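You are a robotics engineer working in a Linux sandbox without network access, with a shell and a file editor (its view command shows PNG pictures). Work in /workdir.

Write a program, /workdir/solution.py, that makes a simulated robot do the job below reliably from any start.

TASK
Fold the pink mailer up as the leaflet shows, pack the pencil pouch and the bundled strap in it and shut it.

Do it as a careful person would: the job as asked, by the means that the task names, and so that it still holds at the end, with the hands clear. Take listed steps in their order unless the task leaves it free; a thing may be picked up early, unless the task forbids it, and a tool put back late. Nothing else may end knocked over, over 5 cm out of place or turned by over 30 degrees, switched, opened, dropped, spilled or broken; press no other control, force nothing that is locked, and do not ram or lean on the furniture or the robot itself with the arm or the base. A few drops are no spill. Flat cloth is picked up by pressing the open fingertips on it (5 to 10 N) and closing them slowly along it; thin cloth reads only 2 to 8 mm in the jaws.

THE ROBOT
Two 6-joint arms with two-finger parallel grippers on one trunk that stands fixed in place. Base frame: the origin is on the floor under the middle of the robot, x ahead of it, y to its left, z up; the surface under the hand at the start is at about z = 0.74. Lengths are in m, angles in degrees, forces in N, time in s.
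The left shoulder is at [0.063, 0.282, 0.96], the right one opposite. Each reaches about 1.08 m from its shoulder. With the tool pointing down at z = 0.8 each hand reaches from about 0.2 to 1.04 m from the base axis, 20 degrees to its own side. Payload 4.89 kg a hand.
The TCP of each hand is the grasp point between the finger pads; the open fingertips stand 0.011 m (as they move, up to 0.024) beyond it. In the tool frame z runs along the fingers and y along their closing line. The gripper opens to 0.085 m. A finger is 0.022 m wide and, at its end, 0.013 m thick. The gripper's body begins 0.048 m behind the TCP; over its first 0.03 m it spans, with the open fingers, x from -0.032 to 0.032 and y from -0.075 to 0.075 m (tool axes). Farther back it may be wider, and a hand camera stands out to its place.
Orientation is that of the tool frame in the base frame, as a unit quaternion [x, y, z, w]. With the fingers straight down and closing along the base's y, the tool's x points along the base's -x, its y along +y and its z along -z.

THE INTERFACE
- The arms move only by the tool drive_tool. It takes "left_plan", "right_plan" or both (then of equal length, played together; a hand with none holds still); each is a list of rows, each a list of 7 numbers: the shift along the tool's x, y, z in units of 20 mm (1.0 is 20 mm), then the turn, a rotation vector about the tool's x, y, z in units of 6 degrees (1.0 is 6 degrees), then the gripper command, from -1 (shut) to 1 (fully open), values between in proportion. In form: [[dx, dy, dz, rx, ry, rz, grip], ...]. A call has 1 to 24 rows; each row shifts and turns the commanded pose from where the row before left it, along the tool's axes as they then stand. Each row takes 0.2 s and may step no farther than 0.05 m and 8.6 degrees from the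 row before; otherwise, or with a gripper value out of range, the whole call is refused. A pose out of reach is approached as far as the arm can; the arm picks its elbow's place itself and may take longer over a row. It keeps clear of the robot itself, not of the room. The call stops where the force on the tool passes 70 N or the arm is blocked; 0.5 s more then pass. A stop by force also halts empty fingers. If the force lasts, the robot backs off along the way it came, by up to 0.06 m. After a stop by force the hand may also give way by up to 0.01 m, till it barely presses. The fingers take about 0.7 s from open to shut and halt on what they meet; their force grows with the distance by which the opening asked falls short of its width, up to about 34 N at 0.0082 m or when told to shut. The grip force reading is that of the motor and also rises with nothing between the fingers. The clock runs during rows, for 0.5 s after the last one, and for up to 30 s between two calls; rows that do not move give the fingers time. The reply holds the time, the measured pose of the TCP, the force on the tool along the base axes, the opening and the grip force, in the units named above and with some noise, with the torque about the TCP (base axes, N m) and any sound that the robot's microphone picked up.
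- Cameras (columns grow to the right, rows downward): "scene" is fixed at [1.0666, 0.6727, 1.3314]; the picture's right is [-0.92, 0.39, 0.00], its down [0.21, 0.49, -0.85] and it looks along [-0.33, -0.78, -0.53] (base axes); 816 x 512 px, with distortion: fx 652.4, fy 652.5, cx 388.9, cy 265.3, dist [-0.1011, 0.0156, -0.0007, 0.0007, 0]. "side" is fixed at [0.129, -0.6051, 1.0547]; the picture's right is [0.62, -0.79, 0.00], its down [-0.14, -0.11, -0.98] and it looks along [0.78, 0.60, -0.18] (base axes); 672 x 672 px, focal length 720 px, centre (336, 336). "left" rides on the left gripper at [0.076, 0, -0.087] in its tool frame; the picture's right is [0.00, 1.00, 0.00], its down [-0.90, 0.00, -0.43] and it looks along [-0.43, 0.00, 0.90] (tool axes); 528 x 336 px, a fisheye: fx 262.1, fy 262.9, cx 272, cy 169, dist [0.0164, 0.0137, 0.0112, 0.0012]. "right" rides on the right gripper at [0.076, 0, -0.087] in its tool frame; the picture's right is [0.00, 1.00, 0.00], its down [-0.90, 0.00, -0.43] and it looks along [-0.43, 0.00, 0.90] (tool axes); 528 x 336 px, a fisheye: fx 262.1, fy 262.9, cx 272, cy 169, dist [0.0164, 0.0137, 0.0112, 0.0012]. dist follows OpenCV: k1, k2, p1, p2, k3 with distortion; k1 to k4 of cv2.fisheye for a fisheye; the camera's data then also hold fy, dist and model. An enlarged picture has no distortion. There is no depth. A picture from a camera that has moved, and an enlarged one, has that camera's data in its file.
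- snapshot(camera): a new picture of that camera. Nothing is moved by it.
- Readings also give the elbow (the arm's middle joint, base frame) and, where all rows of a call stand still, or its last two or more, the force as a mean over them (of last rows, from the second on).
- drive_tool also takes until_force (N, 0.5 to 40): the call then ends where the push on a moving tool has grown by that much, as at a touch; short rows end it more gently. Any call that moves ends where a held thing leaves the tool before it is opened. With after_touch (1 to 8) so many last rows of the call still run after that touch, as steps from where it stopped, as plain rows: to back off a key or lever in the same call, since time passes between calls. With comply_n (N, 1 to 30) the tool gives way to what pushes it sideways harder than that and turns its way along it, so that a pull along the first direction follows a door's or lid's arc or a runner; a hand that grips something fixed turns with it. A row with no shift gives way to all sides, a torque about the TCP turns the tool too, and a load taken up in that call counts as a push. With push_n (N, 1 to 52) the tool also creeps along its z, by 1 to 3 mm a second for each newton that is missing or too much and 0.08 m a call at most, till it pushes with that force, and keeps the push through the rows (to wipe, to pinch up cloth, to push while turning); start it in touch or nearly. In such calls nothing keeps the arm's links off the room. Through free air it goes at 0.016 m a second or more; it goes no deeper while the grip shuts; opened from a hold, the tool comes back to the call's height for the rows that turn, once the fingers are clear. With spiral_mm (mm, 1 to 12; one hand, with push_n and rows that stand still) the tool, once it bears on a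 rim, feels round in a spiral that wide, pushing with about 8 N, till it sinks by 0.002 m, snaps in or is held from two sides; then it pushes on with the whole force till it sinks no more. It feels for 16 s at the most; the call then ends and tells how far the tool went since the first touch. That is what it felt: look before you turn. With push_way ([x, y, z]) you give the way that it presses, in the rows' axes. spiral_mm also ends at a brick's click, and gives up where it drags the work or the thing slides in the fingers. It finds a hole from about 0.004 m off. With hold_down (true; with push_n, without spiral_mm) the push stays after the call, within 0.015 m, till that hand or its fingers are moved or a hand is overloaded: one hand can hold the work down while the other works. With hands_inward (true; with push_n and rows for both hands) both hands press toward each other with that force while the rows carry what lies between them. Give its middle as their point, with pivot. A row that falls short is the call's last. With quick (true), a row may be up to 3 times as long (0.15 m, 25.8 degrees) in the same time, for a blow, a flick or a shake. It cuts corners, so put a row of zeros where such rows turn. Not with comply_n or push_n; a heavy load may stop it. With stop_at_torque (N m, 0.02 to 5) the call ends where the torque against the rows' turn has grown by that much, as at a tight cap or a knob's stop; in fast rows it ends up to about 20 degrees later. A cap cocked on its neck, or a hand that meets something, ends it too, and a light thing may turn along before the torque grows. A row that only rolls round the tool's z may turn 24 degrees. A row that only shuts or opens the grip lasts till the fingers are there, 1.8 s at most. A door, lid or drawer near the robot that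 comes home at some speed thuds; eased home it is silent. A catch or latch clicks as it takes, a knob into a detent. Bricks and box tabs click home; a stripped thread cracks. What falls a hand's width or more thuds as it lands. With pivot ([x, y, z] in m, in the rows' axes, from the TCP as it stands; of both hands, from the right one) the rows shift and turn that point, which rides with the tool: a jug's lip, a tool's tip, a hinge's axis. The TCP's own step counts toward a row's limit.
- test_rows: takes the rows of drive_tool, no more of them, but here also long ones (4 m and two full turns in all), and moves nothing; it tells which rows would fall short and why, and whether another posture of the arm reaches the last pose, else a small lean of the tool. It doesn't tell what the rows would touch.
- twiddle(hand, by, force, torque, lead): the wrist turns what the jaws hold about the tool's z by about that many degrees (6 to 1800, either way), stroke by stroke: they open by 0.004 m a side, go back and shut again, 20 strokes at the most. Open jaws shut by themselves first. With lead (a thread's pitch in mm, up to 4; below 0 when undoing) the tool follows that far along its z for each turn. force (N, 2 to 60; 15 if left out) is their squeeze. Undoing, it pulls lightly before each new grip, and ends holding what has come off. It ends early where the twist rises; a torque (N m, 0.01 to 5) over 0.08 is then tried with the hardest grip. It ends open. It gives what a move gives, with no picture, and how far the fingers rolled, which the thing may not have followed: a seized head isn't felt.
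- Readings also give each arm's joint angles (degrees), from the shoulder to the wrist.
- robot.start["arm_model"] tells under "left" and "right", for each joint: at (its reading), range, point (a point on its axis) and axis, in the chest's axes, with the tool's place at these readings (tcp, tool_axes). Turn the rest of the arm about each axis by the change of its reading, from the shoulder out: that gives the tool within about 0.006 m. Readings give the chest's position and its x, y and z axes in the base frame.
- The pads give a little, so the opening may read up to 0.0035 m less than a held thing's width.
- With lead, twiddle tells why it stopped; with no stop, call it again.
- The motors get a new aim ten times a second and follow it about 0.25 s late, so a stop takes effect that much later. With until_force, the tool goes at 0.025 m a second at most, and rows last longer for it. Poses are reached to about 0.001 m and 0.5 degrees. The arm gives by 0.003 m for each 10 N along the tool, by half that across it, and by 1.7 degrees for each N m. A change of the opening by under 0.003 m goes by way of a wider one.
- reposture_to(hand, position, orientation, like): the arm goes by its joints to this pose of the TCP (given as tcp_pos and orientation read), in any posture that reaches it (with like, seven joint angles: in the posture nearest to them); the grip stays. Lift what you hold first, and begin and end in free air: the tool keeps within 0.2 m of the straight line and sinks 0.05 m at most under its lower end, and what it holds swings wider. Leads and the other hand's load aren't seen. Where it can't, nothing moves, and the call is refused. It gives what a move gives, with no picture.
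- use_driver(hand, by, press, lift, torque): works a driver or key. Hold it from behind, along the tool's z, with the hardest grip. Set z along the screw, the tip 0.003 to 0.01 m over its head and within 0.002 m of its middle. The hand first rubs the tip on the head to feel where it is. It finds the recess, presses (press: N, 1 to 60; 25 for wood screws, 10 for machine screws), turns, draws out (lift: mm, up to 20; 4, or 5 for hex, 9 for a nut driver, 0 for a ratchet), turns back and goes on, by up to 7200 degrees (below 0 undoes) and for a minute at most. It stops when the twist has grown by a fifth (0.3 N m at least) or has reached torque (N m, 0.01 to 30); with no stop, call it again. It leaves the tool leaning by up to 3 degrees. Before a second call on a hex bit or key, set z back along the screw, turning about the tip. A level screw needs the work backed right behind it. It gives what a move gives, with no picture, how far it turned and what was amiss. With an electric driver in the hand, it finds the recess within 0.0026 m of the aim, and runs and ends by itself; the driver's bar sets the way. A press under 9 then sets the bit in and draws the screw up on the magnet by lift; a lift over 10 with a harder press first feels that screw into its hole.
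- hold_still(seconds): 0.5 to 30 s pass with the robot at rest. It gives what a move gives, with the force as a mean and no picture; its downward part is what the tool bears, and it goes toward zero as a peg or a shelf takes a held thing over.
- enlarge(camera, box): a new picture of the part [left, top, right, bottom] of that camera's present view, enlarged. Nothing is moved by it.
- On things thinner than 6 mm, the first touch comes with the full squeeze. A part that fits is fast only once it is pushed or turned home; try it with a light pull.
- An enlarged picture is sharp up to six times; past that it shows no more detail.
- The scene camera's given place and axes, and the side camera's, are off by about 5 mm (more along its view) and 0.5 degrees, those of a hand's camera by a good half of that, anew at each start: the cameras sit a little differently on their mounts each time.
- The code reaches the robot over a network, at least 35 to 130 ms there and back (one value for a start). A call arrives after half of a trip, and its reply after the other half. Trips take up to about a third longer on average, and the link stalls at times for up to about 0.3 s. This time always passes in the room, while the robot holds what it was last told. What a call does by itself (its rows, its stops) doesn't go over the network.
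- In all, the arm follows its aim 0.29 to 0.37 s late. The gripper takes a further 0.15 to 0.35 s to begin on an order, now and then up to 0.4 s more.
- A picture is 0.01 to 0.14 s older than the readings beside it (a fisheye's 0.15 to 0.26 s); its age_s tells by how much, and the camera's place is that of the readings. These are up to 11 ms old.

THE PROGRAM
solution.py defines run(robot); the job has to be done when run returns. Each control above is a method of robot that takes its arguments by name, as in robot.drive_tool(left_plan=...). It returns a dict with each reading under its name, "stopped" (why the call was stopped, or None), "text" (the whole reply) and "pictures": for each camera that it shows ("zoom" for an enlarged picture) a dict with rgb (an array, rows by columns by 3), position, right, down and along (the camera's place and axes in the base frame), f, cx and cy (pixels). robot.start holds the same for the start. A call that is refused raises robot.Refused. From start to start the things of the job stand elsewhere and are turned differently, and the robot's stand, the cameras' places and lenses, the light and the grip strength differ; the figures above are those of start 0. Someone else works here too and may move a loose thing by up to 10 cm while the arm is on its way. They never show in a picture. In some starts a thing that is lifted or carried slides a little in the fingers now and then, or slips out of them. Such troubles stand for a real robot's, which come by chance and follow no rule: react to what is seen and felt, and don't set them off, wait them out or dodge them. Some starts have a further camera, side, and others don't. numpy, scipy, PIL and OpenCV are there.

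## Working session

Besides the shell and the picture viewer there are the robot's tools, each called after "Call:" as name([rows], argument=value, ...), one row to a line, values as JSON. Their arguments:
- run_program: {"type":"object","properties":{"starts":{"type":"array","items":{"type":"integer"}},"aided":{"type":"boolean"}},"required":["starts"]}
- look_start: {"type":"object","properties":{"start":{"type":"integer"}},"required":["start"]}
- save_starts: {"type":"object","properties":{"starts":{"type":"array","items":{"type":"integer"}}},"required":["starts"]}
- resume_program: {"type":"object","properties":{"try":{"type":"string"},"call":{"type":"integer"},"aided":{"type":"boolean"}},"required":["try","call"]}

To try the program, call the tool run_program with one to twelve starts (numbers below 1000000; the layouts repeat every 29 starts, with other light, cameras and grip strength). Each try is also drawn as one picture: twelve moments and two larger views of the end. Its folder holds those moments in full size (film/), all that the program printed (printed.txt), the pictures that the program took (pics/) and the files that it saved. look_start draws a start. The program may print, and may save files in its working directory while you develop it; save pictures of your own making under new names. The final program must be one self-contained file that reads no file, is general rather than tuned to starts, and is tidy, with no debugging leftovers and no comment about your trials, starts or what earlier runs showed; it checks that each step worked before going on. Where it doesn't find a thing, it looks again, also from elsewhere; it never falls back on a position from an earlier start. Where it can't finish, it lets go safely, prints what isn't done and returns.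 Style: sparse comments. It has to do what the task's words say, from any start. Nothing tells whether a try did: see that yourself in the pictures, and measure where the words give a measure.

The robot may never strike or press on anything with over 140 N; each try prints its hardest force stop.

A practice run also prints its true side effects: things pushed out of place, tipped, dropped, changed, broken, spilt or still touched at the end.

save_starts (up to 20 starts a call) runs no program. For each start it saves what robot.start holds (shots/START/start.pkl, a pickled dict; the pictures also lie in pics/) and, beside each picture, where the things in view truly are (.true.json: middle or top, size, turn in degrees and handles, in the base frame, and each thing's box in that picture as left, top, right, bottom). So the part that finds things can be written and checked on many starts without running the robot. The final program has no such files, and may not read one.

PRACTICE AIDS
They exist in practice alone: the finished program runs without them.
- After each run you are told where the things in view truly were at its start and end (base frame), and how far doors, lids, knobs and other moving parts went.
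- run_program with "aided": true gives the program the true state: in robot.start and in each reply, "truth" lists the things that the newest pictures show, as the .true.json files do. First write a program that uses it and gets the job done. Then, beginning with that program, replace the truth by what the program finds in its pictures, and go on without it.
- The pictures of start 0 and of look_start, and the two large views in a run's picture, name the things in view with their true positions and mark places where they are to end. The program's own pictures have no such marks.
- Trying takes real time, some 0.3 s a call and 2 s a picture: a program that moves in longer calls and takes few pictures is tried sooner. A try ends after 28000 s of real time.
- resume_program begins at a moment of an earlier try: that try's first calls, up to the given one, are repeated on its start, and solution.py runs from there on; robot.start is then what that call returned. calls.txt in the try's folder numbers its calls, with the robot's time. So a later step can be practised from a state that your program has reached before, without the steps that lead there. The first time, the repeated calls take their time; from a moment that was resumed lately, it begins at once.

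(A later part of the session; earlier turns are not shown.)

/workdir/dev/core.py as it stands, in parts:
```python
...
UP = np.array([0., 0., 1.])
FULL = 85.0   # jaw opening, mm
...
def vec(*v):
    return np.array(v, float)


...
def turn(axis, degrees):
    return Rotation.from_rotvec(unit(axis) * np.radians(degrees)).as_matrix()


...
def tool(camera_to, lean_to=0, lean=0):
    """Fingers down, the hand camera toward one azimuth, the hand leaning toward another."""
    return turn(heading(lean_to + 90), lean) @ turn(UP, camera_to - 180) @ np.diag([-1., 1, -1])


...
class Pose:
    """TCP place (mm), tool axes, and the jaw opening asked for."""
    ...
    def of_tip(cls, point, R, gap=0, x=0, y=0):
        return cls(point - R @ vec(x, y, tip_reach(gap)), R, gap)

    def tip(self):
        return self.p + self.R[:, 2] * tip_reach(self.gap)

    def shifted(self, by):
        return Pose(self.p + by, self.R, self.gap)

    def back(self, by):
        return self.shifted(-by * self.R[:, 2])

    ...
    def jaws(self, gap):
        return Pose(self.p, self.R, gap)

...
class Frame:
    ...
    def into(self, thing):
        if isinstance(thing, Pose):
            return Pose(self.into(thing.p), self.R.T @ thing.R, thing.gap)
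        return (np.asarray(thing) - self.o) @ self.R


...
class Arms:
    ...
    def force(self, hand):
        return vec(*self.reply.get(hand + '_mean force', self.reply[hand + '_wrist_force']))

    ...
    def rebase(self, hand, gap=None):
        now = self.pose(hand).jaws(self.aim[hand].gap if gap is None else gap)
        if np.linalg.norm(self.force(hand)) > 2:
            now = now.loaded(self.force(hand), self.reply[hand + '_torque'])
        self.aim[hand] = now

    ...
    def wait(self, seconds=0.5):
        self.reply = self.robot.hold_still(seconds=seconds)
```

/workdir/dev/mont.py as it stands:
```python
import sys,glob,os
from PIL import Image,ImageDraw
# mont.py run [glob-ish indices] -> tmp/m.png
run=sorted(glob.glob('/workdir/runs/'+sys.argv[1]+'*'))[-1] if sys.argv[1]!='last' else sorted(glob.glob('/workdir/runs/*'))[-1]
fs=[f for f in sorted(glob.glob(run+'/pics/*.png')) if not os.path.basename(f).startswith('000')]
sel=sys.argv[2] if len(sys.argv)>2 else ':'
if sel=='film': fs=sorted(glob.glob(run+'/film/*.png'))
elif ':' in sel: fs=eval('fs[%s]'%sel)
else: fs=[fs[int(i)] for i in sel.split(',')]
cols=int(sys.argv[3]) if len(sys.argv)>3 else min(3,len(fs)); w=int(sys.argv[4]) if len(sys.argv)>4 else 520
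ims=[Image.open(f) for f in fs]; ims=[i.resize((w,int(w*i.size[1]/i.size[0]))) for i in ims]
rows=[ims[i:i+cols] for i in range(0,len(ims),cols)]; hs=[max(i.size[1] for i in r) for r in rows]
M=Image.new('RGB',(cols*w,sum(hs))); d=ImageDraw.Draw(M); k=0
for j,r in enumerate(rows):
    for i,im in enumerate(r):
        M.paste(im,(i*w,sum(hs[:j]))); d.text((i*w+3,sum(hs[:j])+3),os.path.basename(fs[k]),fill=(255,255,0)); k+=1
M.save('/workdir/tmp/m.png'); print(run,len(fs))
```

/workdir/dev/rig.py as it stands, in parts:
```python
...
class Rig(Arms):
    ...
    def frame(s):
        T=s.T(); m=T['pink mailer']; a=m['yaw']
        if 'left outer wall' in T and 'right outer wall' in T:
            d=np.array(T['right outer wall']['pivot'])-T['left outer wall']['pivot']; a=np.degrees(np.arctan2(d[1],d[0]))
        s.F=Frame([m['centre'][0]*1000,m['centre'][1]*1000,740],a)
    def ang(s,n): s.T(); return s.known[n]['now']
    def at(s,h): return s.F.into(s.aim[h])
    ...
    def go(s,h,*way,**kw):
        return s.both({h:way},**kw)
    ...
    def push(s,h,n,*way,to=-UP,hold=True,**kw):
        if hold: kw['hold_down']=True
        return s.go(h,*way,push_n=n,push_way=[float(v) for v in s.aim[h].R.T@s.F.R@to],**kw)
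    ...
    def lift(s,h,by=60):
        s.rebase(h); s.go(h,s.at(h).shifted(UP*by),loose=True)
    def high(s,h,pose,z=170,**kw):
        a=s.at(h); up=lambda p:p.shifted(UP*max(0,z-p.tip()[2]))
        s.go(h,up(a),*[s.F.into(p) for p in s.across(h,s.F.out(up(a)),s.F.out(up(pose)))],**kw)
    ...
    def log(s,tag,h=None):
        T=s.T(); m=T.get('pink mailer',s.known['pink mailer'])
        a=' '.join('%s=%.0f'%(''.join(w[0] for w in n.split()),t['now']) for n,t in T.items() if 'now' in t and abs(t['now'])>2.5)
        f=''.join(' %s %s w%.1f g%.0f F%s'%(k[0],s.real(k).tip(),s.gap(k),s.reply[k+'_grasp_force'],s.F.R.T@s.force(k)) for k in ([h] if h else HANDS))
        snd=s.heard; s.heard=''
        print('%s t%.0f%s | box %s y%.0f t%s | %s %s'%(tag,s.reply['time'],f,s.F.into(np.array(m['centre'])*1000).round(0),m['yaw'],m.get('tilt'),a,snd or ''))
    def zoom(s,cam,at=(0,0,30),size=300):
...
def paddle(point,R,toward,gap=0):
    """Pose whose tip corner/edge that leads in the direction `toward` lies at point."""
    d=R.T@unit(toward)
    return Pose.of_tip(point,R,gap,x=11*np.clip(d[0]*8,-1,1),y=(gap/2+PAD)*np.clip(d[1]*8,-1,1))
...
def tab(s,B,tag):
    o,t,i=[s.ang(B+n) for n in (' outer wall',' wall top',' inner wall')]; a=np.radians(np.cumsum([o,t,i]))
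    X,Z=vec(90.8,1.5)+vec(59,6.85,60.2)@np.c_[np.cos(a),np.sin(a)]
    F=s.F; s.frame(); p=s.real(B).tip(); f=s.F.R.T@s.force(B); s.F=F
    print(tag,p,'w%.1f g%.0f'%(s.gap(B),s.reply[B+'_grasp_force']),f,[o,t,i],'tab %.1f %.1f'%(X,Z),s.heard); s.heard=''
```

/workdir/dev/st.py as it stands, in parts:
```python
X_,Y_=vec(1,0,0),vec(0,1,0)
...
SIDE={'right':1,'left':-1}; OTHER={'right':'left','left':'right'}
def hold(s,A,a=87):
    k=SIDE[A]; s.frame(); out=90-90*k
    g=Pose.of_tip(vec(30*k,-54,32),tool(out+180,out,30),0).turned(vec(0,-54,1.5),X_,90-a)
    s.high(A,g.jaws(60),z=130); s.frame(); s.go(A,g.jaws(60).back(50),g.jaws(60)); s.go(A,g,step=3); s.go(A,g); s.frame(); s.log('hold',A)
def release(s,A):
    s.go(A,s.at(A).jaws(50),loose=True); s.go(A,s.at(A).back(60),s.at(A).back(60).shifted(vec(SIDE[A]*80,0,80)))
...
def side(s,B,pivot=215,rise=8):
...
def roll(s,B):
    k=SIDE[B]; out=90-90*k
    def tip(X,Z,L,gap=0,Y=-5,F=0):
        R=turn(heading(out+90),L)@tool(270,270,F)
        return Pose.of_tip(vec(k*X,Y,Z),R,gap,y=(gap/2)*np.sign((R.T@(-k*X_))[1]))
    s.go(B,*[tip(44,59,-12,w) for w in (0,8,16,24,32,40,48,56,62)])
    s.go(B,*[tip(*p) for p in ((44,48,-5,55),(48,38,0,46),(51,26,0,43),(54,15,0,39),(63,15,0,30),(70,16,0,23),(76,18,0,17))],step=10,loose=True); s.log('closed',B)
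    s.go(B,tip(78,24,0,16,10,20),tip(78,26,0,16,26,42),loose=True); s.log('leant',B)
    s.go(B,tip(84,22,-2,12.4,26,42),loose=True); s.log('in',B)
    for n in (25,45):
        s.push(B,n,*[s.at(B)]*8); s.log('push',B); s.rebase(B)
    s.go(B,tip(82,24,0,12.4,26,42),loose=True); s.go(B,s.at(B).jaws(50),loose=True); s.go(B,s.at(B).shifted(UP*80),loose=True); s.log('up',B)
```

```bash
cd /workdir
python - <<'E'
import re
t=open('/workdir/dev/st.py').read()
i=t.index("    s.go(B,tip(78,24,0,16,10,20)")
t=t[:i]+'''    P=lambda X,Z,w,F=42,Y=26:Pose.of_tip(vec(k*X,Y,Z),tool(270,270,F),w)
    s.frame(); s.go(B,P(85,24,17,20,10),P(86,26,17),loose=True); s.frame(); s.heard=''
    for Z in (11,7,3):
        s.go(B,P(86,Z,17),loose=True,step=4); tab(s,B,'down')
        s.go(B,P(87.5,Z,6),loose=True); tab(s,B,'squeeze')
        s.go(B,P(87.5,Z,13),loose=True); ok='click' in s.heard; tab(s,B,'open')
        if ok: break
    s.push(B,45,*[s.at(B)]*8); tab(s,B,'push'); s.rebase(B)
    s.go(B,P(87.5,24,13),loose=True); s.go(B,s.at(B).jaws(40),loose=True); s.go(B,s.at(B).shifted(UP*80),loose=True); s.log('up',B)
'''
open('/workdir/dev/st.py','w').write(t)
E
cat > dev/x3.py <<'E'

def run(robot):
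    s=Rig(robot); B='right'
    s.go(B,s.at(B).shifted(UP*10),loose=True); s.go(B,s.at(B).jaws(40),loose=True); s.go(B,s.at(B).shifted(UP*80),loose=True)
    release(s,'left'); hold(s,'right'); side(s,'left',92,12); roll(s,'left'); release(s,'right'); s.log('done')
    s.zoom('scene',(0,0,60),450)
E
cat dev/core.py dev/rig.py dev/st.py dev/x3.py > solution.py; tail -1 runs/052*/calls.txt
```

```text
108 233.1 s drive_tool
```

Call:
resume_program(try="052_start3", call=108, aided=true)

```text
start 3: the program ran to its end; ended at 298 s after 35 calls; force stops 0; side effects: none; picture: runs/053_start3/film.png
truly, at the start (base frame, m): pink mailer middle [0.749, 0.101, 0.741], turned -94.0 degrees; pencil pouch middle [0.968, 0.3, 0.749], turned -123.0 degrees; pink mailer inside top [0.753, 0.101, 0.743], turned -94.0 degrees; bundled strap middle [0.779, -0.179, 0.748], turned -32.0 degrees; pink mailer left front ear middle [0.674, 0.217, 0.741], turned to -0.0 degrees (shut 90.0, open 0.0); pivot pin middle [0.715, -0.27, 0.763], turned -90.0 degrees; pink mailer right inner wall middle [0.737, -0.084, 0.741], turned to 0.0 degrees (shut 90.0, open 0.0); pink mailer right front ear middle [0.66, -0.005, 0.741], turned to -0.0 degrees (shut 90.0, open 0.0); pink mailer right wall top middle [0.739, -0.052, 0.741], turned to 0.0 degrees (shut 90.0, open 0.0); pink mailer left inner wall middle [0.76, 0.286, 0.741], turned to 0.0 degrees (shut 90.0, open 0.0); ball grip middle [0.715, -0.355, 0.758], turned -90.0 degrees; pink mailer left wall top middle [0.758, 0.254, 0.741], turned to 0.0 degrees (shut 90.0, open 0.0); return spring middle [0.785, -0.27, 0.755], turned -90.0 degrees; pink mailer left outer wall middle [0.756, 0.221, 0.741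], turned to -0.0 degrees (shut 90.0, open 0.0); pink mailer right outer wall middle [0.741, -0.019, 0.741], turned to -0.0 degrees (shut 90.0, open 0.0); pink mailer front wall middle [0.666, 0.106, 0.741], turned to 0.0 degrees (shut 90.0, open 0.0)
truly, at the end (base frame, m): pink mailer middle [0.668, 0.054, 0.741], turned -92.0 degrees; pencil pouch middle [0.968, 0.3, 0.749], turned -123.0 degrees; pink mailer inside top [0.672, 0.053, 0.743], turned -92.0 degrees; bundled strap middle [0.779, -0.179, 0.748], turned -32.0 degrees; pink mailer left wall top middle [0.67, 0.141, 0.8], turned to 90.9 degrees (shut 90.0, open 0.0); pink mailer left lid wing middle [0.735, 0.153, 0.853], turned to 0.9 degrees (shut 90.0, open 0.0); pink mailer left inner wall middle [0.67, 0.137, 0.771], turned to 88.4 degrees (shut 90.0, open 0.0); pink mailer left outer wall middle [0.67, 0.145, 0.771], turned to 89.5 degrees (shut 90.0, open 0.0); pink mailer left back ear middle [0.704, 0.14, 0.772], turned to 89.4 degrees (shut 90.0, open 0.0); pink mailer left front ear middle [0.638, 0.142, 0.771], turned to 89.4 degrees (shut 90.0, open 0.0); pink mailer lid middle [0.733, 0.052, 0.852], turned to 0.5 degrees (shut 90.0, open 0.0); pink mailer back wall middle [0.725, 0.052, 0.771], turned to 84.1 degrees (shut 90.0, open 0.0); pink mailer tuck flap middle [0.74, 0.052, 0.93], turned to 1.1 degrees (shut 90.0, open 0.0); pink mailer front wall middle [0.612, 0.055, 0.771], turned to 86.4 degrees (shut 90.0, open 0.0); pink mailer right wall top middle [0.665, -0.034, 0.801], turned to 85.2 degrees (shut 90.0, open 0.0); pink mailer right lid wing middle [0.73, -0.049, 0.853], turned to 0.5 degrees (shut 90.0, open 0.0)
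truly, parts that move: pink mailer left front ear turns from 90 (shut) to 0 (open) degrees: -0 at the start, -0 to 90.3 on the way, 89.4 at the end; pink mailer right inner wall turns from 90 (shut) to 0 (open) degrees: 0 at the start, 0 to 109.6 on the way, 94.1 at the end; pink mailer right front ear turns from 90 (shut) to 0 (open) degrees: -0 at the start, -0 to 89.8 on the way, 89.4 at the end; pink mailer right wall top turns from 90 (shut) to 0 (open) degrees: 0 at the start, 0 to 86.2 on the way, 85.2 at the end; pink mailer left inner wall turns from 90 (shut) to 0 (open) degrees: 0 at the start, 0 to 99 on the way, 88.4 at the end; pink mailer left wall top turns from 90 (shut) to 0 (open) degrees: 0 at the start, 0 to 90.9 on the way, 90.9 at the end; pink mailer left outer wall turns from 90 (shut) to 0 (open) degrees: -0 at the start, -0 to 90.4 on the way, 89.5 at the end; pink mailer right outer wall turns from 90 (shut) to 0 (open) degrees: -0 at the start, -0 to 90.3 on the way, 89.5 at the end
hold t249 r [ 29.4 -56.3  32. ] w3.2 g20 F[-0.   0.5  1.2] | box [0. 0. 2.] y-91 t0 | fw=86 rfe=89 riw=94 rwt=85 row=90 rbe=89 bw=83 lfe=73 lbe=71 
down t258 l [-174.1   -4.7   27.4] w0.1 g19 F[-1.7 -0.1 -0.8] | box [ 0. -2.  2.] y-91 t0 | liw=7 fw=87 lwt=8 rfe=89 riw=94 rwt=85 row=90 low=21 rbe=89 lfe=73 lbe=71 bw=83 
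45 t260 l [-157.    -3.8   49. ] w0.1 g14 F[-0.8  0.6  0.3] | box [ 1. -1.  2.] y-91 t1 | lwt=4 fw=85 rfe=89 riw=94 rwt=85 low=42 row=90 lfe=80 lbe=78 rbe=89 
90 t264 l [-94.7  -5.4  89.4] w0.1 g20 F[ 0.  -0.2 -0.1] | box [ 0. -2.  2.] y-91 t0 | liw=4 fw=86 lwt=5 rfe=89 riw=94 rwt=85 row=90 low=90 lfe=90 lbe=90 rbe=89 
f95 t272 l [-48.   -4.6  59.7] w0.1 g20 F[-0.5 -0.6  2.1] | box [ 1. -2.  2.] y-91 t0 | liw=12 fw=86 lwt=84 rfe=89 low=90 lfe=90 riw=94 rwt=85 lbe=90 row=90 bw=83 
closed t278 l [-83.6  -5.5  17.3] w19.2 g8 F[ 2.9  0.7 -2. ] | box [-1. -2.  3.] y-91 t1 | liw=86 low=89 lwt=82 lfe=89 lbe=89 fw=87 rfe=89 riw=94 rwt=85 row=90 bw=84 
  (lost)
down [-83.8  24.5  17.8] w18.8 g5 [ 5.1 -4.  12.2] [89.0, 77.2, 92.6] tab 73.5 3.1 
squeeze [-84.8  24.2  17.8] w16.3 g16 [ 5.2 -4.9 12. ] [89.2, 73.4, 99.0] tab 76.3 3.0 
open [-87.3  24.6  16.6] w13.1 g0 [ 4.7 -4.3 11.7] [89.5, 80.6, 98.6] tab 83.2 1.5 click, click
push [-87.3  23.1  13.6] w13.1 g0 [ 2.6 -5.4 38.5] [89.5, 90.9, 88.6] tab 83.4 0.3 
up t294 l [-89.1  21.9  93. ] w40.4 g0 F[-0.3  0.4  0.1] | box [ 1. -1.  2.] y-92 t0 | fw=86 lwt=91 rfe=89 riw=94 rwt=85 row=90 liw=88 low=90 lbe=89 lfe=89 rbe=89 
done t297 l [-88.9  22.   92.9] w40.4 g0 F[-1.   0.2  0. ] r [140.8 -57.8 166.4] w50.1 g0 F[ 1.3 -1.1  0.6] | box [ 0. -1.  1.] y-92 t0 | lwt=91 liw=88 low=90 lbe=89 lfe=89 bw=84 fw=86 rwt=85
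```

```bash
cd /workdir; ls runs/053*/pics; tail -1 runs/053*/calls.txt; python dev/mont.py last -1 1 816
```

```text
180_scene.json
180_scene.png
181_zoom.json
181_zoom.png
143 297.6 s enlarge
/workdir/runs/053_start3 1
```

View /workdir/tmp/m.png

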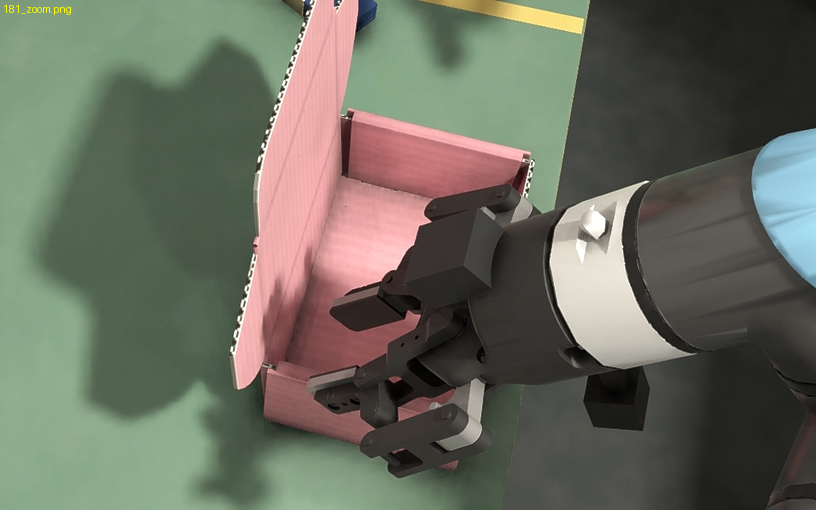

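```bash
cd /workdir
cat >> dev/st.py <<'E'
class Lid:
    def __init__(s,bw,phi):
        s.H=vec(0,54+59.6*np.cos(np.radians(bw)),1.5+59.6*np.sin(np.radians(bw))); s.phi=phi
        s.u=vec(0,np.cos(np.radians(phi)),np.sin(np.radians(phi))); s.n=vec(0,-s.u[2],s.u[1]); s.Q=turn(X_,phi-90)
    def at(s,X,along,d=0): return s.H+X_*X+along*s.u+d*s.n
    def flap(s,root,out,e,r):
        c,n=np.cos(np.radians(e)),np.sin(np.radians(e)); push=s.n*c-out*n
        return root+r*(out*c+s.n*n)-1.5*push,push
    def tuck(s,X,e,r): return s.flap(s.at(X,104),s.u,e,r)
    def wing(s,k,e,r,along=55): return s.flap(s.at(k*79.3,along),k*X_,e,r)
def lid(s): s.frame(); return Lid(s.ang('back wall'),s.ang('back wall')+s.ang('lid'))
def lidlog(s,tag,h):
    T=s.T(); F=s.F; s.frame(); f=s.F.R.T@s.force(h); b=F.into(s.F.o); y=s.F.yaw-F.yaw; s.F=F
    print(tag,f,'box',b[:2],'%.1f t%s'%(y,T['pink mailer'].get('tilt')),' '.join('%s=%.0f'%(''.join(w[0] for w in n.split()),T[n]['now']) for n in ('back wall','front wall','lid','tuck flap','left lid wing','right lid wing') if n in T),s.heard); s.heard=''
def holdlid(s,A):
    k=SIDE[A]; out=90-90*k; L=lid(s)
    g=Pose.of_tip(L.at(k*60,65),L.Q@tool(out+180,out,60),0); w=g.jaws(60)
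    s.high(A,w.back(110),z=150); s.go(A,w.back(110),w); s.go(A,g,step=3); s.go(A,g); lidlog(s,'lid held',A); return L
def tuck(s,B,L,top=132):
    k=SIDE[B]; out=90-90*k; R=L.Q@tool(out+180,out,20)
    def at(e,r=42):
        p,n=L.tuck(k*10,e,r); return paddle(p,R,n)
    p=at(0).shifted(-L.n*20); s.high(B,p,z=250); s.go(B,p,at(0))
    for ee in ((15,30),(45,60,75,90),(105,120,top)):
        s.go(B,*[at(e) for e in ee],step=10,loose=True); lidlog(s,'tuck %d'%ee[-1],B)
    s.go(B,at(110),at(90),at(70),at(70).back(50),loose=True); lidlog(s,'free',B)
def wing(s,B,L,tops=(150,160,170)):
    k=SIDE[B]; out=90-90*k
    def at(e,r=38):
        R=L.Q@turn(UP,-k*np.interp(e,(90,150),(0,30)))@tool(out+180,out,60)
        p,n=L.wing(k,e,r,52); return paddle(p,R,n)
    p=at(0).shifted(-L.n*20); s.high(B,p.back(60),z=200); s.go(B,p.back(60),p,at(0))
    for ee in ((15,30),(45,60,75,90),(105,120,135),*[(e,) for e in tops]):
        s.go(B,*[at(e) for e in ee],step=10,loose=True); lidlog(s,'wing %d'%ee[-1],B)
    s.go(B,at(140),at(120),at(100),at(80),at(80).back(60),loose=True); lidlog(s,'free',B)
def holdwall(s,A):
    k=SIDE[A]; s.frame(); g=Pose.of_tip(vec(k*87.4,-13,38),tool(270,270,42),0); w=g.jaws(40)
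    s.high(A,w.back(70),z=120); s.go(A,w.back(70),w); s.go(A,g,step=3); s.go(A,g); s.log('wall',A)
E
cat > dev/x3.py <<'E'

def run(robot):
    s=Rig(robot); s.go('left',s.at('left').shifted(vec(-120,-60,60)))
    L=holdlid(s,'left'); tuck(s,'right',L); wing(s,'right',L); holdwall(s,'right')
    s.go('left',s.at('left').jaws(60)); s.go('left',s.at('left').back(110)); lidlog(s,'let go','left')
    wing(s,'left',lid(s))
    s.zoom('scene',(0,0,80),450)
E
cat dev/core.py dev/rig.py dev/st.py dev/x3.py > solution.py
```

```text
(no output)
```

Call:
resume_program(try="053_start3", call=141, aided=true)

```text
start 3: the program ran to its end; ended at 364 s after 37 calls; force stops 0; side effects: order box front is still touched; order box right side is still touched; order box right inner is still touched; picture: runs/054_start3/film.png
truly, at the start (base frame, m): pink mailer middle [0.749, 0.101, 0.741], turned -94.0 degrees; pencil pouch middle [0.968, 0.3, 0.749], turned -123.0 degrees; pink mailer inside top [0.753, 0.101, 0.743], turned -94.0 degrees; bundled strap middle [0.779, -0.179, 0.748], turned -32.0 degrees; pink mailer left front ear middle [0.674, 0.217, 0.741], turned to -0.0 degrees (shut 90.0, open 0.0); pivot pin middle [0.715, -0.27, 0.763], turned -90.0 degrees; pink mailer right inner wall middle [0.737, -0.084, 0.741], turned to 0.0 degrees (shut 90.0, open 0.0); pink mailer right front ear middle [0.66, -0.005, 0.741], turned to -0.0 degrees (shut 90.0, open 0.0); pink mailer right wall top middle [0.739, -0.052, 0.741], turned to 0.0 degrees (shut 90.0, open 0.0); pink mailer left inner wall middle [0.76, 0.286, 0.741], turned to 0.0 degrees (shut 90.0, open 0.0); ball grip middle [0.715, -0.355, 0.758], turned -90.0 degrees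; pink mailer left wall top middle [0.758, 0.254, 0.741], turned to 0.0 degrees (shut 90.0, open 0.0); return spring middle [0.785, -0.27, 0.755], turned -90.0 degrees; pink mailer left outer wall middle [0.756, 0.221, 0.741], turned to -0.0 degrees (shut 90.0, open 0.0); pink mailer right outer wall middle [0.741, -0.019, 0.741], turned to -0.0 degrees (shut 90.0, open 0.0); pink mailer front wall middle [0.666, 0.106, 0.741], turned to 0.0 degrees (shut 90.0, open 0.0)
truly, at the end (base frame, m): pink mailer middle [0.669, 0.052, 0.742], turned -91.0 degrees; pencil pouch middle [0.968, 0.3, 0.749], turned -123.0 degrees; pink mailer inside top [0.673, 0.052, 0.743], turned -91.0 degrees; bundled strap middle [0.779, -0.179, 0.748], turned -32.0 degrees; pink mailer right front ear middle [0.637, -0.035, 0.77], turned to 89.8 degrees (shut 90.0, open 0.0); pink mailer right wall top middle [0.667, -0.035, 0.801], turned to 84.5 degrees (shut 90.0, open 0.0); pink mailer right inner wall middle [0.667, -0.032, 0.772], turned to 95.9 degrees (shut 90.0, open 0.0); pink mailer right outer wall middle [0.667, -0.039, 0.771], turned to 90.3 degrees (shut 90.0, open 0.0); pink mailer right back ear middle [0.701, -0.036, 0.772], turned to 89.8 degrees (shut 90.0, open 0.0); pink mailer left lid wing middle [0.715, 0.13, 0.855], turned to 92.1 degrees (shut 90.0, open 0.0); pink mailer front wall middle [0.614, 0.053, 0.771], turned to 88.8 degrees (shut 90.0, open 0.0); pink mailer right lid wing middle [0.712, -0.029, 0.855], turned to 89.7 degrees (shut 90.0, open 0.0); pink mailer left wall top middle [0.671, 0.139, 0.801], turned to 76.7 degrees (shut 90.0, open 0.0); pink mailer back wall middle [0.726, 0.051, 0.771], turned to 84.4 degrees (shut 90.0, open 0.0);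 pink mailer left back ear middle [0.704, 0.139, 0.772], turned to 89.5 degrees (shut 90.0, open 0.0); pink mailer lid middle [0.735, 0.05, 0.852], turned to -1.4 degrees (shut 90.0, open 0.0)
truly, parts that move: pink mailer left front ear turns from 90 (shut) to 0 (open) degrees: -0 at the start, -0 to 90.1 on the way, 89.5 at the end; pink mailer right inner wall turns from 90 (shut) to 0 (open) degrees: 0 at the start, 0 to 95.9 on the way, 95.9 at the end; pink mailer right front ear turns from 90 (shut) to 0 (open) degrees: -0 at the start, -0 to 90 on the way, 89.8 at the end; pink mailer right wall top turns from 90 (shut) to 0 (open) degrees: 0 at the start, 0 to 85.9 on the way, 84.5 at the end; pink mailer left inner wall turns from 90 (shut) to 0 (open) degrees: 0 at the start, 0 to 109.6 on the way, 102.4 at the end; pink mailer left wall top turns from 90 (shut) to 0 (open) degrees: 0 at the start, 0 to 87.5 on the way, 76.7 at the end; pink mailer left outer wall turns from 90 (shut) to 0 (open) degrees: -0 at the start, -0 to 90.4 on the way, 89.6 at the end; pink mailer right outer wall turns from 90 (shut) to 0 (open) degrees: -0 at the start, -0 to 90.4 on the way, 90.3 at the end
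lid held [ 0.1 -0.9  0.8] box [1. 0.] 0.3 t0 bw=84 l=0 tf=1 llw=0 rlw=0 
tuck 30 [ 2.1  4.  -0.4] box [-1. -2.] -3.7 t1 bw=84 fw=87 l=3 tf=20 llw=2 rlw=0 
tuck 90 [1.1 2.9 3.4] box [ 0. -1.] -1.7 t0 bw=84 fw=87 l=1 tf=87 llw=2 rlw=0 
tuck 132 [ 1.2 -0.6  2.6] box [ 1. -1.] -0.7 t1 bw=84 l=2 tf=129 llw=1 rlw=0 
free [-0.1  0.7 -0.3] box [2. 1.] 0.3 t0 bw=84 fw=87 l=0 tf=66 llw=0 rlw=0 
wing 30 [ 1.5  1.5 -0.1] box [-1.9 -4. ] -2.8 t0 bw=84 l=0 tf=66 llw=3 rlw=23 
wing 90 [2.5 0.7 0. ] box [-1. -2.] -1.6 t0 l=0 tf=66 llw=2 rlw=90 
wing 135 [ 1.8 -0.3  0.1] box [1. 0.] 0.3 t0 bw=84 l=0 tf=66 llw=0 rlw=137 
wing 150 [ 1.2 -1.7 -0.3] box [2. 2.] 0.3 t0 bw=84 l=0 tf=66 llw=-0 rlw=150 
wing 160 [-0.1 -1.1  0.3] box [1. 1.] 0.3 t0 bw=84 l=1 tf=66 llw=-0 rlw=160 
wing 170 [ 0.3 -0.5  0.9] box [2. 1.] 1.3 t0 bw=84 l=1 tf=66 llw=-1 rlw=171 
free [-0.7  0.5  0.3] box [1. 0.] 0.3 t0 bw=84 l=0 tf=66 llw=-0 rlw=90 
wall t344 r [ 88.2 -13.6  41.4] w10.0 g24 F[ 4.1 -0.5 11.3] | box [1. 2. 2.] y-90 t0 | rfe=90 rwt=85 riw=95 row=90 rbe=90 tf=66 fw=89 rlw=90 lwt=74 lbe=90 liw=105 
let go [-0.1  0.3  0.5] box [1. 2.] 0.9 t0 bw=84 fw=89 l=0 tf=66 llw=-1 rlw=90 
wing 30 [-2.4  2.  -0.1] box [-1. -1.] -0.3 t0 bw=89 fw=89 llw=15 rlw=90 
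wing 90 [-3.9  2.1  0.4] box [-1.  0.] -0.3 t1 fw=89 llw=91 rlw=90 
wing 135 [-2.  -0.9 -0.4] box [0. 1.] -1.3 t1 fw=89 l=-2 llw=145 rlw=90 
wing 150 [-0.9 -1.   0.9] box [0. 2.] -1.6 t0 l=-4 tf=66 llw=157 rlw=90 
wing 160 [-1.4 -1.5 -1.2] box [0. 2.] -1.0 t0 fw=89 l=-4 tf=66 llw=166 rlw=90 
wing 170 [-0.1  0.2 -0.5] box [0. 2.] -1.6 t0 fw=89 l=-4 tf=66 llw=163 
free [-0.1  0.2 -0.2] box [-1.  1.] -1.3 t0 bw=84 fw=89 l=-1 llw=92 rlw=90
```

```bash
cd /workdir; python dev/mont.py last -1 1 816; tail -1 runs/054*/calls.txt; cat > dev/x3.py <<'E'

def run(robot):
    s=Rig(robot); s.log('start'); s.go('left',s.at('left').shifted(vec(-120,-60,60)));  s.log('moved'); s.wait(20); s.log('waited')
E
cat dev/core.py dev/rig.py dev/st.py dev/x3.py > solution.py
```

```text
/workdir/runs/054_start3 1
178 364.0 s enlarge
```

View /workdir/tmp/m.png

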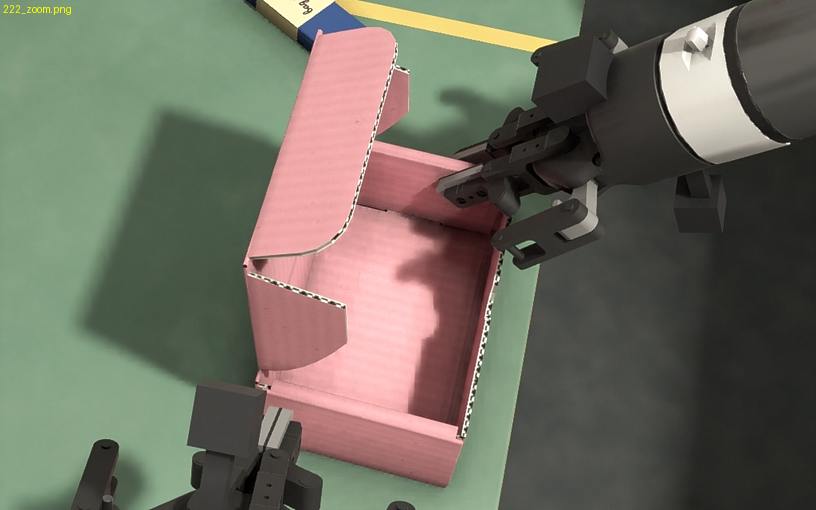

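Call:
resume_program(try="053_start3", call=141, aided=true)

```text
start 3: the program ran to its end; ended at 319 s after 2 calls; force stops 0; side effects: none; picture: runs/055_start3/film.png
truly, at the start (base frame, m): pink mailer middle [0.749, 0.101, 0.741], turned -94.0 degrees; pencil pouch middle [0.968, 0.3, 0.749], turned -123.0 degrees; pink mailer inside top [0.753, 0.101, 0.743], turned -94.0 degrees; bundled strap middle [0.779, -0.179, 0.748], turned -32.0 degrees; pink mailer left front ear middle [0.674, 0.217, 0.741], turned to -0.0 degrees (shut 90.0, open 0.0); pivot pin middle [0.715, -0.27, 0.763], turned -90.0 degrees; pink mailer right inner wall middle [0.737, -0.084, 0.741], turned to 0.0 degrees (shut 90.0, open 0.0); pink mailer right front ear middle [0.66, -0.005, 0.741], turned to -0.0 degrees (shut 90.0, open 0.0); pink mailer right wall top middle [0.739, -0.052, 0.741], turned to 0.0 degrees (shut 90.0, open 0.0); pink mailer left inner wall middle [0.76, 0.286, 0.741], turned to 0.0 degrees (shut 90.0, open 0.0); ball grip middle [0.715, -0.355, 0.758], turned -90.0 degrees; pink mailer left wall top middle [0.758, 0.254, 0.741], turned to 0.0 degrees (shut 90.0, open 0.0); return spring middle [0.785, -0.27, 0.755], turned -90.0 degrees; pink mailer left outer wall middle [0.756, 0.221, 0.741], turned to -0.0 degrees (shut 90.0, open 0.0); pink mailer right outer wall middle [0.741, -0.019, 0.741], turned to -0.0 degrees (shut 90.0, open 0.0); pink mailer front wall middle [0.666, 0.106, 0.741], turned to 0.0 degrees (shut 90.0, open 0.0)
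truly, at the end (base frame, m): pink mailer middle [0.666, 0.053, 0.741], turned -91.0 degrees; pencil pouch middle [0.968, 0.3, 0.749], turned -123.0 degrees; pink mailer inside top [0.67, 0.053, 0.743], turned -91.0 degrees; bundled strap middle [0.779, -0.179, 0.748], turned -32.0 degrees; pink mailer right wall top middle [0.664, -0.035, 0.801], turned to 85.2 degrees (shut 90.0, open 0.0); pink mailer right lid wing middle [0.729, -0.05, 0.853], turned to 0.5 degrees (shut 90.0, open 0.0); pink mailer left lid wing middle [0.733, 0.153, 0.853], turned to 0.9 degrees (shut 90.0, open 0.0); pink mailer left wall top middle [0.668, 0.141, 0.802], turned to 73.8 degrees (shut 90.0, open 0.0); pink mailer right front ear middle [0.632, -0.034, 0.771], turned to 89.4 degrees (shut 90.0, open 0.0); pink mailer right outer wall middle [0.664, -0.038, 0.771], turned to 89.5 degrees (shut 90.0, open 0.0); pink mailer right inner wall middle [0.664, -0.031, 0.772], turned to 94.1 degrees (shut 90.0, open 0.0); pink mailer left outer wall middle [0.668, 0.144, 0.771], turned to 89.7 degrees (shut 90.0, open 0.0); pink mailer left front ear middle [0.636, 0.141, 0.771], turned to 89.5 degrees (shut 90.0, open 0.0); pink mailer left inner wall middle [0.668, 0.137, 0.773], turned to 105.3 degrees (shut 90.0, open 0.0); pink mailer right back ear middle [0.697, -0.035, 0.772], turned to 89.4 degrees (shut 90.0, open 0.0); pink mailer left back ear middle [0.701, 0.14, 0.772], turned to 89.5 degrees (shut 90.0, open 0.0)
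truly, parts that move: pink mailer left front ear turns from 90 (shut) to 0 (open) degrees: -0 at the start, -0 to 89.5 on the way, 89.5 at the end; pink mailer right inner wall turns from 90 (shut) to 0 (open) degrees: 0 at the start, 0 to 94.1 on the way, 94.1 at the end; pink mailer right front ear turns from 90 (shut) to 0 (open) degrees: -0 at the start, -0 to 89.4 on the way, 89.4 at the end; pink mailer right wall top turns from 90 (shut) to 0 (open) degrees: 0 at the start, 0 to 85.2 on the way, 85.2 at the end; pink mailer left inner wall turns from 90 (shut) to 0 (open) degrees: 0 at the start, 0 to 105.3 on the way, 105.3 at the end; pink mailer left wall top turns from 90 (shut) to 0 (open) degrees: 0 at the start, 0 to 73.8 on the way, 73.8 at the end; pink mailer left outer wall turns from 90 (shut) to 0 (open) degrees: -0 at the start, -0 to 89.7 on the way, 89.7 at the end; pink mailer right outer wall turns from 90 (shut) to 0 (open) degrees: -0 at the start, -0 to 89.5 on the way, 89.5 at the end
start t296 l [-88.3  38.8  80.8] w40.4 g0 F[ 0.4  0.2 -0.1] r [139.3 -58.3 166.1] w50.0 g0 F[-0.5 -0.5 -0.6] | box [0. 0. 1.] y-91 t0 | lwt=74 lbe=90 liw=105 low=90 lfe=90 bw=84 fw=87 rwt=85 
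moved t298 l [-207.2  -20.2  144.4] w40.4 g0 F[ 0.3  0.3 -1.1] r [139.1 -58.4 166. ] w50.0 g0 F[1.2 0.5 0.2] | box [0. 0. 1.] y-91 t0 | rwt=85 lwt=74 rfe=89 row=90 riw=94 low=90 lfe=90 liw=105 rbe=89 lbe=90 
waited t319 l [-207.1  -20.1  144.3] w40.4 g0 F[ 0. -0. -0.] r [139.1 -58.4 166. ] w50.0 g0 F[-0.  -0.1  0. ] | box [0. 0. 1.] y-91 t0 | rwt=85 lwt=74 rfe=89 row=90 riw=94 low=90 lfe=90 liw=105 rbe=89 lbe=90
```

```bash
cd /workdir; cat >> dev/st.py <<'E'
def shut(s,B,A):
    k=SIDE[B]; out=90-90*k; L0=lid(s); bw=s.ang('back wall'); X=k*15
    def far(phi,along,lean,gap=FULL):
        R=tool(out,270,lean); return Pose.of_tip(Lid(bw,phi).at(X,along,-1.5),R,gap,y=gap/2*np.sign(R[1,1]))
    def roof(phi,e,along=65,r=33):
        L=Lid(bw,phi); d=L.at(X,along,-1.5)-L.tuck(X,e,r)[0]
        return far(phi,along,np.degrees(np.arctan2(d[2],d[1])),np.linalg.norm(d))
    p=far(L0.phi-8,92,-8); s.high(B,p.back(60),z=240); s.go(B,p.back(60),p)
    s.go(B,*[far(f,a,l) for f,a,l in ((90,92,-5),(100,88,0),(110,82,4),(120,74,8),(128,68,12))],step=10,loose=True); lidlog(s,'128',B)
    s.go(A,s.at(A).jaws(36)); s.go(A,s.at(A).back(90),s.at(A).back(90).shifted(X_*-k*120)); lidlog(s,'alone',B)
    s.go(B,far(135,65,14),far(141,65,16),step=10,loose=True); lidlog(s,'141',B)
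    s.go(B,roof(143,85),roof(145,106),step=5,loose=True); lidlog(s,'pinched',B)
    s.go(B,roof(151,106),roof(158,104),step=5,loose=True); lidlog(s,'in',B)
    s.go(B,far(159,65,10),loose=True); lidlog(s,'open',B)
    s.go(B,far(168,65,5),far(175,65,0),step=5,loose=True); lidlog(s,'175',B)
    s.go(B,far(180,65,0),step=5,loose=True); lidlog(s,'180',B)
    s.go(B,far(185,65,0),step=5,loose=True); lidlog(s,'185',B)
    s.lift(B,90); lidlog(s,'up',B); s.wait(10); lidlog(s,'10s',B)
E
cat > dev/x3.py <<'E'

def run(robot):
    s=Rig(robot); s.log('start'); shut(s,'left','right')
    s.zoom('scene',(0,0,40),350)
E
cat dev/core.py dev/rig.py dev/st.py dev/x3.py > solution.py
```

```text
(no output)
```

Call:
resume_program(try="054_start3", call=176, aided=true)

```text
start 3: the program ran to its end; ended at 404 s after 17 calls; force stops 0; side effects: none; picture: runs/056_start3/film.png
truly, at the start (base frame, m): pink mailer middle [0.749, 0.101, 0.741], turned -94.0 degrees; pencil pouch middle [0.968, 0.3, 0.749], turned -123.0 degrees; pink mailer inside top [0.753, 0.101, 0.743], turned -94.0 degrees; bundled strap middle [0.779, -0.179, 0.748], turned -32.0 degrees; pink mailer left front ear middle [0.674, 0.217, 0.741], turned to -0.0 degrees (shut 90.0, open 0.0); pivot pin middle [0.715, -0.27, 0.763], turned -90.0 degrees; pink mailer right inner wall middle [0.737, -0.084, 0.741], turned to 0.0 degrees (shut 90.0, open 0.0); pink mailer right front ear middle [0.66, -0.005, 0.741], turned to -0.0 degrees (shut 90.0, open 0.0); pink mailer right wall top middle [0.739, -0.052, 0.741], turned to 0.0 degrees (shut 90.0, open 0.0); pink mailer left inner wall middle [0.76, 0.286, 0.741], turned to 0.0 degrees (shut 90.0, open 0.0); ball grip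 middle [0.715, -0.355, 0.758], turned -90.0 degrees; pink mailer left wall top middle [0.758, 0.254, 0.741], turned to 0.0 degrees (shut 90.0, open 0.0); return spring middle [0.785, -0.27, 0.755], turned -90.0 degrees; pink mailer left outer wall middle [0.756, 0.221, 0.741], turned to -0.0 degrees (shut 90.0, open 0.0); pink mailer right outer wall middle [0.741, -0.019, 0.741], turned to -0.0 degrees (shut 90.0, open 0.0); pink mailer front wall middle [0.666, 0.106, 0.741], turned to 0.0 degrees (shut 90.0, open 0.0)
truly, at the end (base frame, m): pink mailer middle [0.627, 0.054, 0.741], turned -91.0 degrees; pencil pouch middle [0.968, 0.3, 0.749], turned -123.0 degrees; pink mailer inside top [0.631, 0.054, 0.743], turned -91.0 degrees; bundled strap middle [0.779, -0.179, 0.748], turned -32.0 degrees; pink mailer tuck flap middle [0.619, 0.054, 0.901], turned to 66.6 degrees (shut 90.0, open 0.0); pink mailer lid middle [0.662, 0.053, 0.85], turned to 18.0 degrees (shut 90.0, open 0.0); pink mailer left lid wing middle [0.643, 0.132, 0.843], turned to 92.0 degrees (shut 90.0, open 0.0); pink mailer right lid wing middle [0.641, -0.026, 0.843], turned to 89.5 degrees (shut 90.0, open 0.0); pink mailer left wall top middle [0.628, 0.141, 0.801], turned to 77.6 degrees (shut 90.0, open 0.0); pink mailer front wall middle [0.572, 0.055, 0.771], turned to 88.6 degrees (shut 90.0, open 0.0); pink mailer right wall top middle [0.626, -0.034, 0.801], turned to 83.4 degrees (shut 90.0, open 0.0); pink mailer back wall middle [0.68, 0.053, 0.771], turned to 91.3 degrees (shut 90.0, open 0.0); pink mailer left inner wall middle [0.628, 0.138, 0.773], turned to 101.6 degrees (shut 90.0, open 0.0); pink mailer left outer wall middle [0.628, 0.145, 0.771], turned to 89.7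 degrees (shut 90.0, open 0.0); pink mailer left front ear middle [0.597, 0.142, 0.77], turned to 89.5 degrees (shut 90.0, open 0.0); pink mailer right front ear middle [0.595, -0.033, 0.77], turned to 89.5 degrees (shut 90.0, open 0.0)
truly, parts that move: pink mailer left front ear turns from 90 (shut) to 0 (open) degrees: -0 at the start, -0 to 89.5 on the way, 89.5 at the end; pink mailer right inner wall turns from 90 (shut) to 0 (open) degrees: 0 at the start, 0 to 95.8 on the way, 95.8 at the end; pink mailer right front ear turns from 90 (shut) to 0 (open) degrees: -0 at the start, -0 to 90 on the way, 89.5 at the end; pink mailer right wall top turns from 90 (shut) to 0 (open) degrees: 0 at the start, 0 to 85.2 on the way, 83.4 at the end; pink mailer left inner wall turns from 90 (shut) to 0 (open) degrees: 0 at the start, 0 to 105.3 on the way, 101.6 at the end; pink mailer left wall top turns from 90 (shut) to 0 (open) degrees: 0 at the start, 0 to 77.6 on the way, 77.6 at the end; pink mailer left outer wall turns from 90 (shut) to 0 (open) degrees: -0 at the start, -0 to 89.7 on the way, 89.7 at the end; pink mailer right outer wall turns from 90 (shut) to 0 (open) degrees: -0 at the start, -0 to 90.4 on the way, 89.6 at the end
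start t363 l [-144.2   35.5  137.3] w0.0 g19 F[ 0.5  0.1 -0.1] r [ 87.5 -16.4  41. ] w9.6 g24 F[ 1.4 -1.  10.1] | box [0. 0. 2.] y-91 t0 | rfe=90 rwt=85 riw=96 row=90 rbe=90 rlw=90 llw=92 fw=89 lwt=77 bw=86 lbe=90 
128 [0.8 0.6 3.1] box [ 0. -1.] 0.0 t0 fw=89 l=32 tf=66 llw=92 rlw=90 
alone [-0.3 -0.   0.1] box [ -0.7 -19. ] 0.0 t0 bw=91 fw=89 l=18 tf=69 llw=92 rlw=90 
141 [1.  0.3 3.1] box [ -0.6 -24. ] 0.0 t0 bw=91 fw=89 l=26 tf=74 llw=92 rlw=90 
pinched [ 0.2 -0.6  4.7] box [ -0.4 -35. ] 0.0 t0 bw=91 fw=89 l=13 tf=82 llw=92 rlw=90 
in [ 1.2 -2.9 13.5] box [ -0.4 -34. ] 0.0 t5 bw=91 fw=89 l=33 tf=79 llw=92 rlw=90 
open [ 0.6  6.2 18.3] box [  0.5 -31. ] 0.0 t0 bw=91 fw=89 l=28 tf=74 llw=92 rlw=90 
175 [-2.3  2.9 35.9] box [  0.6 -32. ] 0.0 t0 bw=91 fw=89 l=36 tf=75 llw=92 rlw=90 
180 [-2.6  4.7 42.7] box [  0.6 -32. ] 0.0 t0 bw=91 fw=89 l=37 tf=77 llw=92 rlw=90 
185 [-0.8  4.7 49.2] box [  0.6 -32. ] 0.0 t0 bw=91 fw=89 l=37 tf=79 llw=92 rlw=90 
up [-0.4 -0.6  0.3] box [ -1.3 -42. ] 0.0 t0 bw=91 fw=89 l=18 tf=67 llw=92 rlw=90 
10s [-0.   0.1  0. ] box [ -1.3 -42. ] 0.0 t0 bw=91 fw=89 l=18 tf=67 llw=92 rlw=90
```

```bash
cd /workdir; python - <<'E'
t=open('/workdir/dev/st.py').read()
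i=t.index("def shut(")
t=t[:i]+'''def shut(s,B,A,W=42):
    k=SIDE[B]; out=90-90*k; L0=lid(s); bw=s.ang('back wall'); X=k*22
    def far(phi,along,lean,gap=FULL):
        R=tool(out,270,lean); return Pose.of_tip(Lid(bw,phi).at(X,along,-1.5),R,gap,y=gap/2*np.sign(R[1,1]))
    def roof(phi,e,lean):
        L=Lid(bw,phi); p=L.tuck(X,e,0)[0]; d=L.tuck(X,e,1)[0]-p; across=turn(X_,lean)@Y_
        along,r=np.linalg.solve(np.c_[L.u,-d][1:],(p-L.at(X,0,-1.5)+W*across)[1:])
        return far(phi,along,lean,W)
    p=roof(L0.phi,108,L0.phi-90); s.high(B,p.back(70).shifted(Y_*4),z=240); s.go(B,p.back(70).shifted(Y_*4),p.back(30).shifted(Y_*3)); s.go(B,p,step=5,loose=True); lidlog(s,'caught',B)
    s.go(B,*[roof(f,108,l) for f,l in ((92,0),(100,2),(110,5),(122,8))],step=8,loose=True); lidlog(s,'122',B)
    s.go(A,s.at(A).jaws(36)); s.go(A,s.at(A).back(90),s.at(A).back(90).shifted(X_*-k*120)); lidlog(s,'alone',B)
    s.go(B,roof(132,108,10),roof(142,108,13),step=8,loose=True); lidlog(s,'142',B)
    s.go(B,roof(150,107,15),roof(158,105,16),step=5,loose=True); lidlog(s,'in',B)
    s.go(B,far(159,70,12,55),far(160,70,10),loose=True); lidlog(s,'open',B)
    s.go(B,far(168,70,5),far(175,70,0),step=5,loose=True); lidlog(s,'175',B)
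    s.go(B,far(180,70,0),step=5,loose=True); lidlog(s,'180',B)
    s.go(B,far(185,70,0),step=5,loose=True); lidlog(s,'185',B)
    s.lift(B,90); lidlog(s,'up',B); s.wait(10); lidlog(s,'10s',B)
'''
open('/workdir/dev/st.py','w').write(t)
E
cat dev/core.py dev/rig.py dev/st.py dev/x3.py > solution.py
```

```text
(no output)
```

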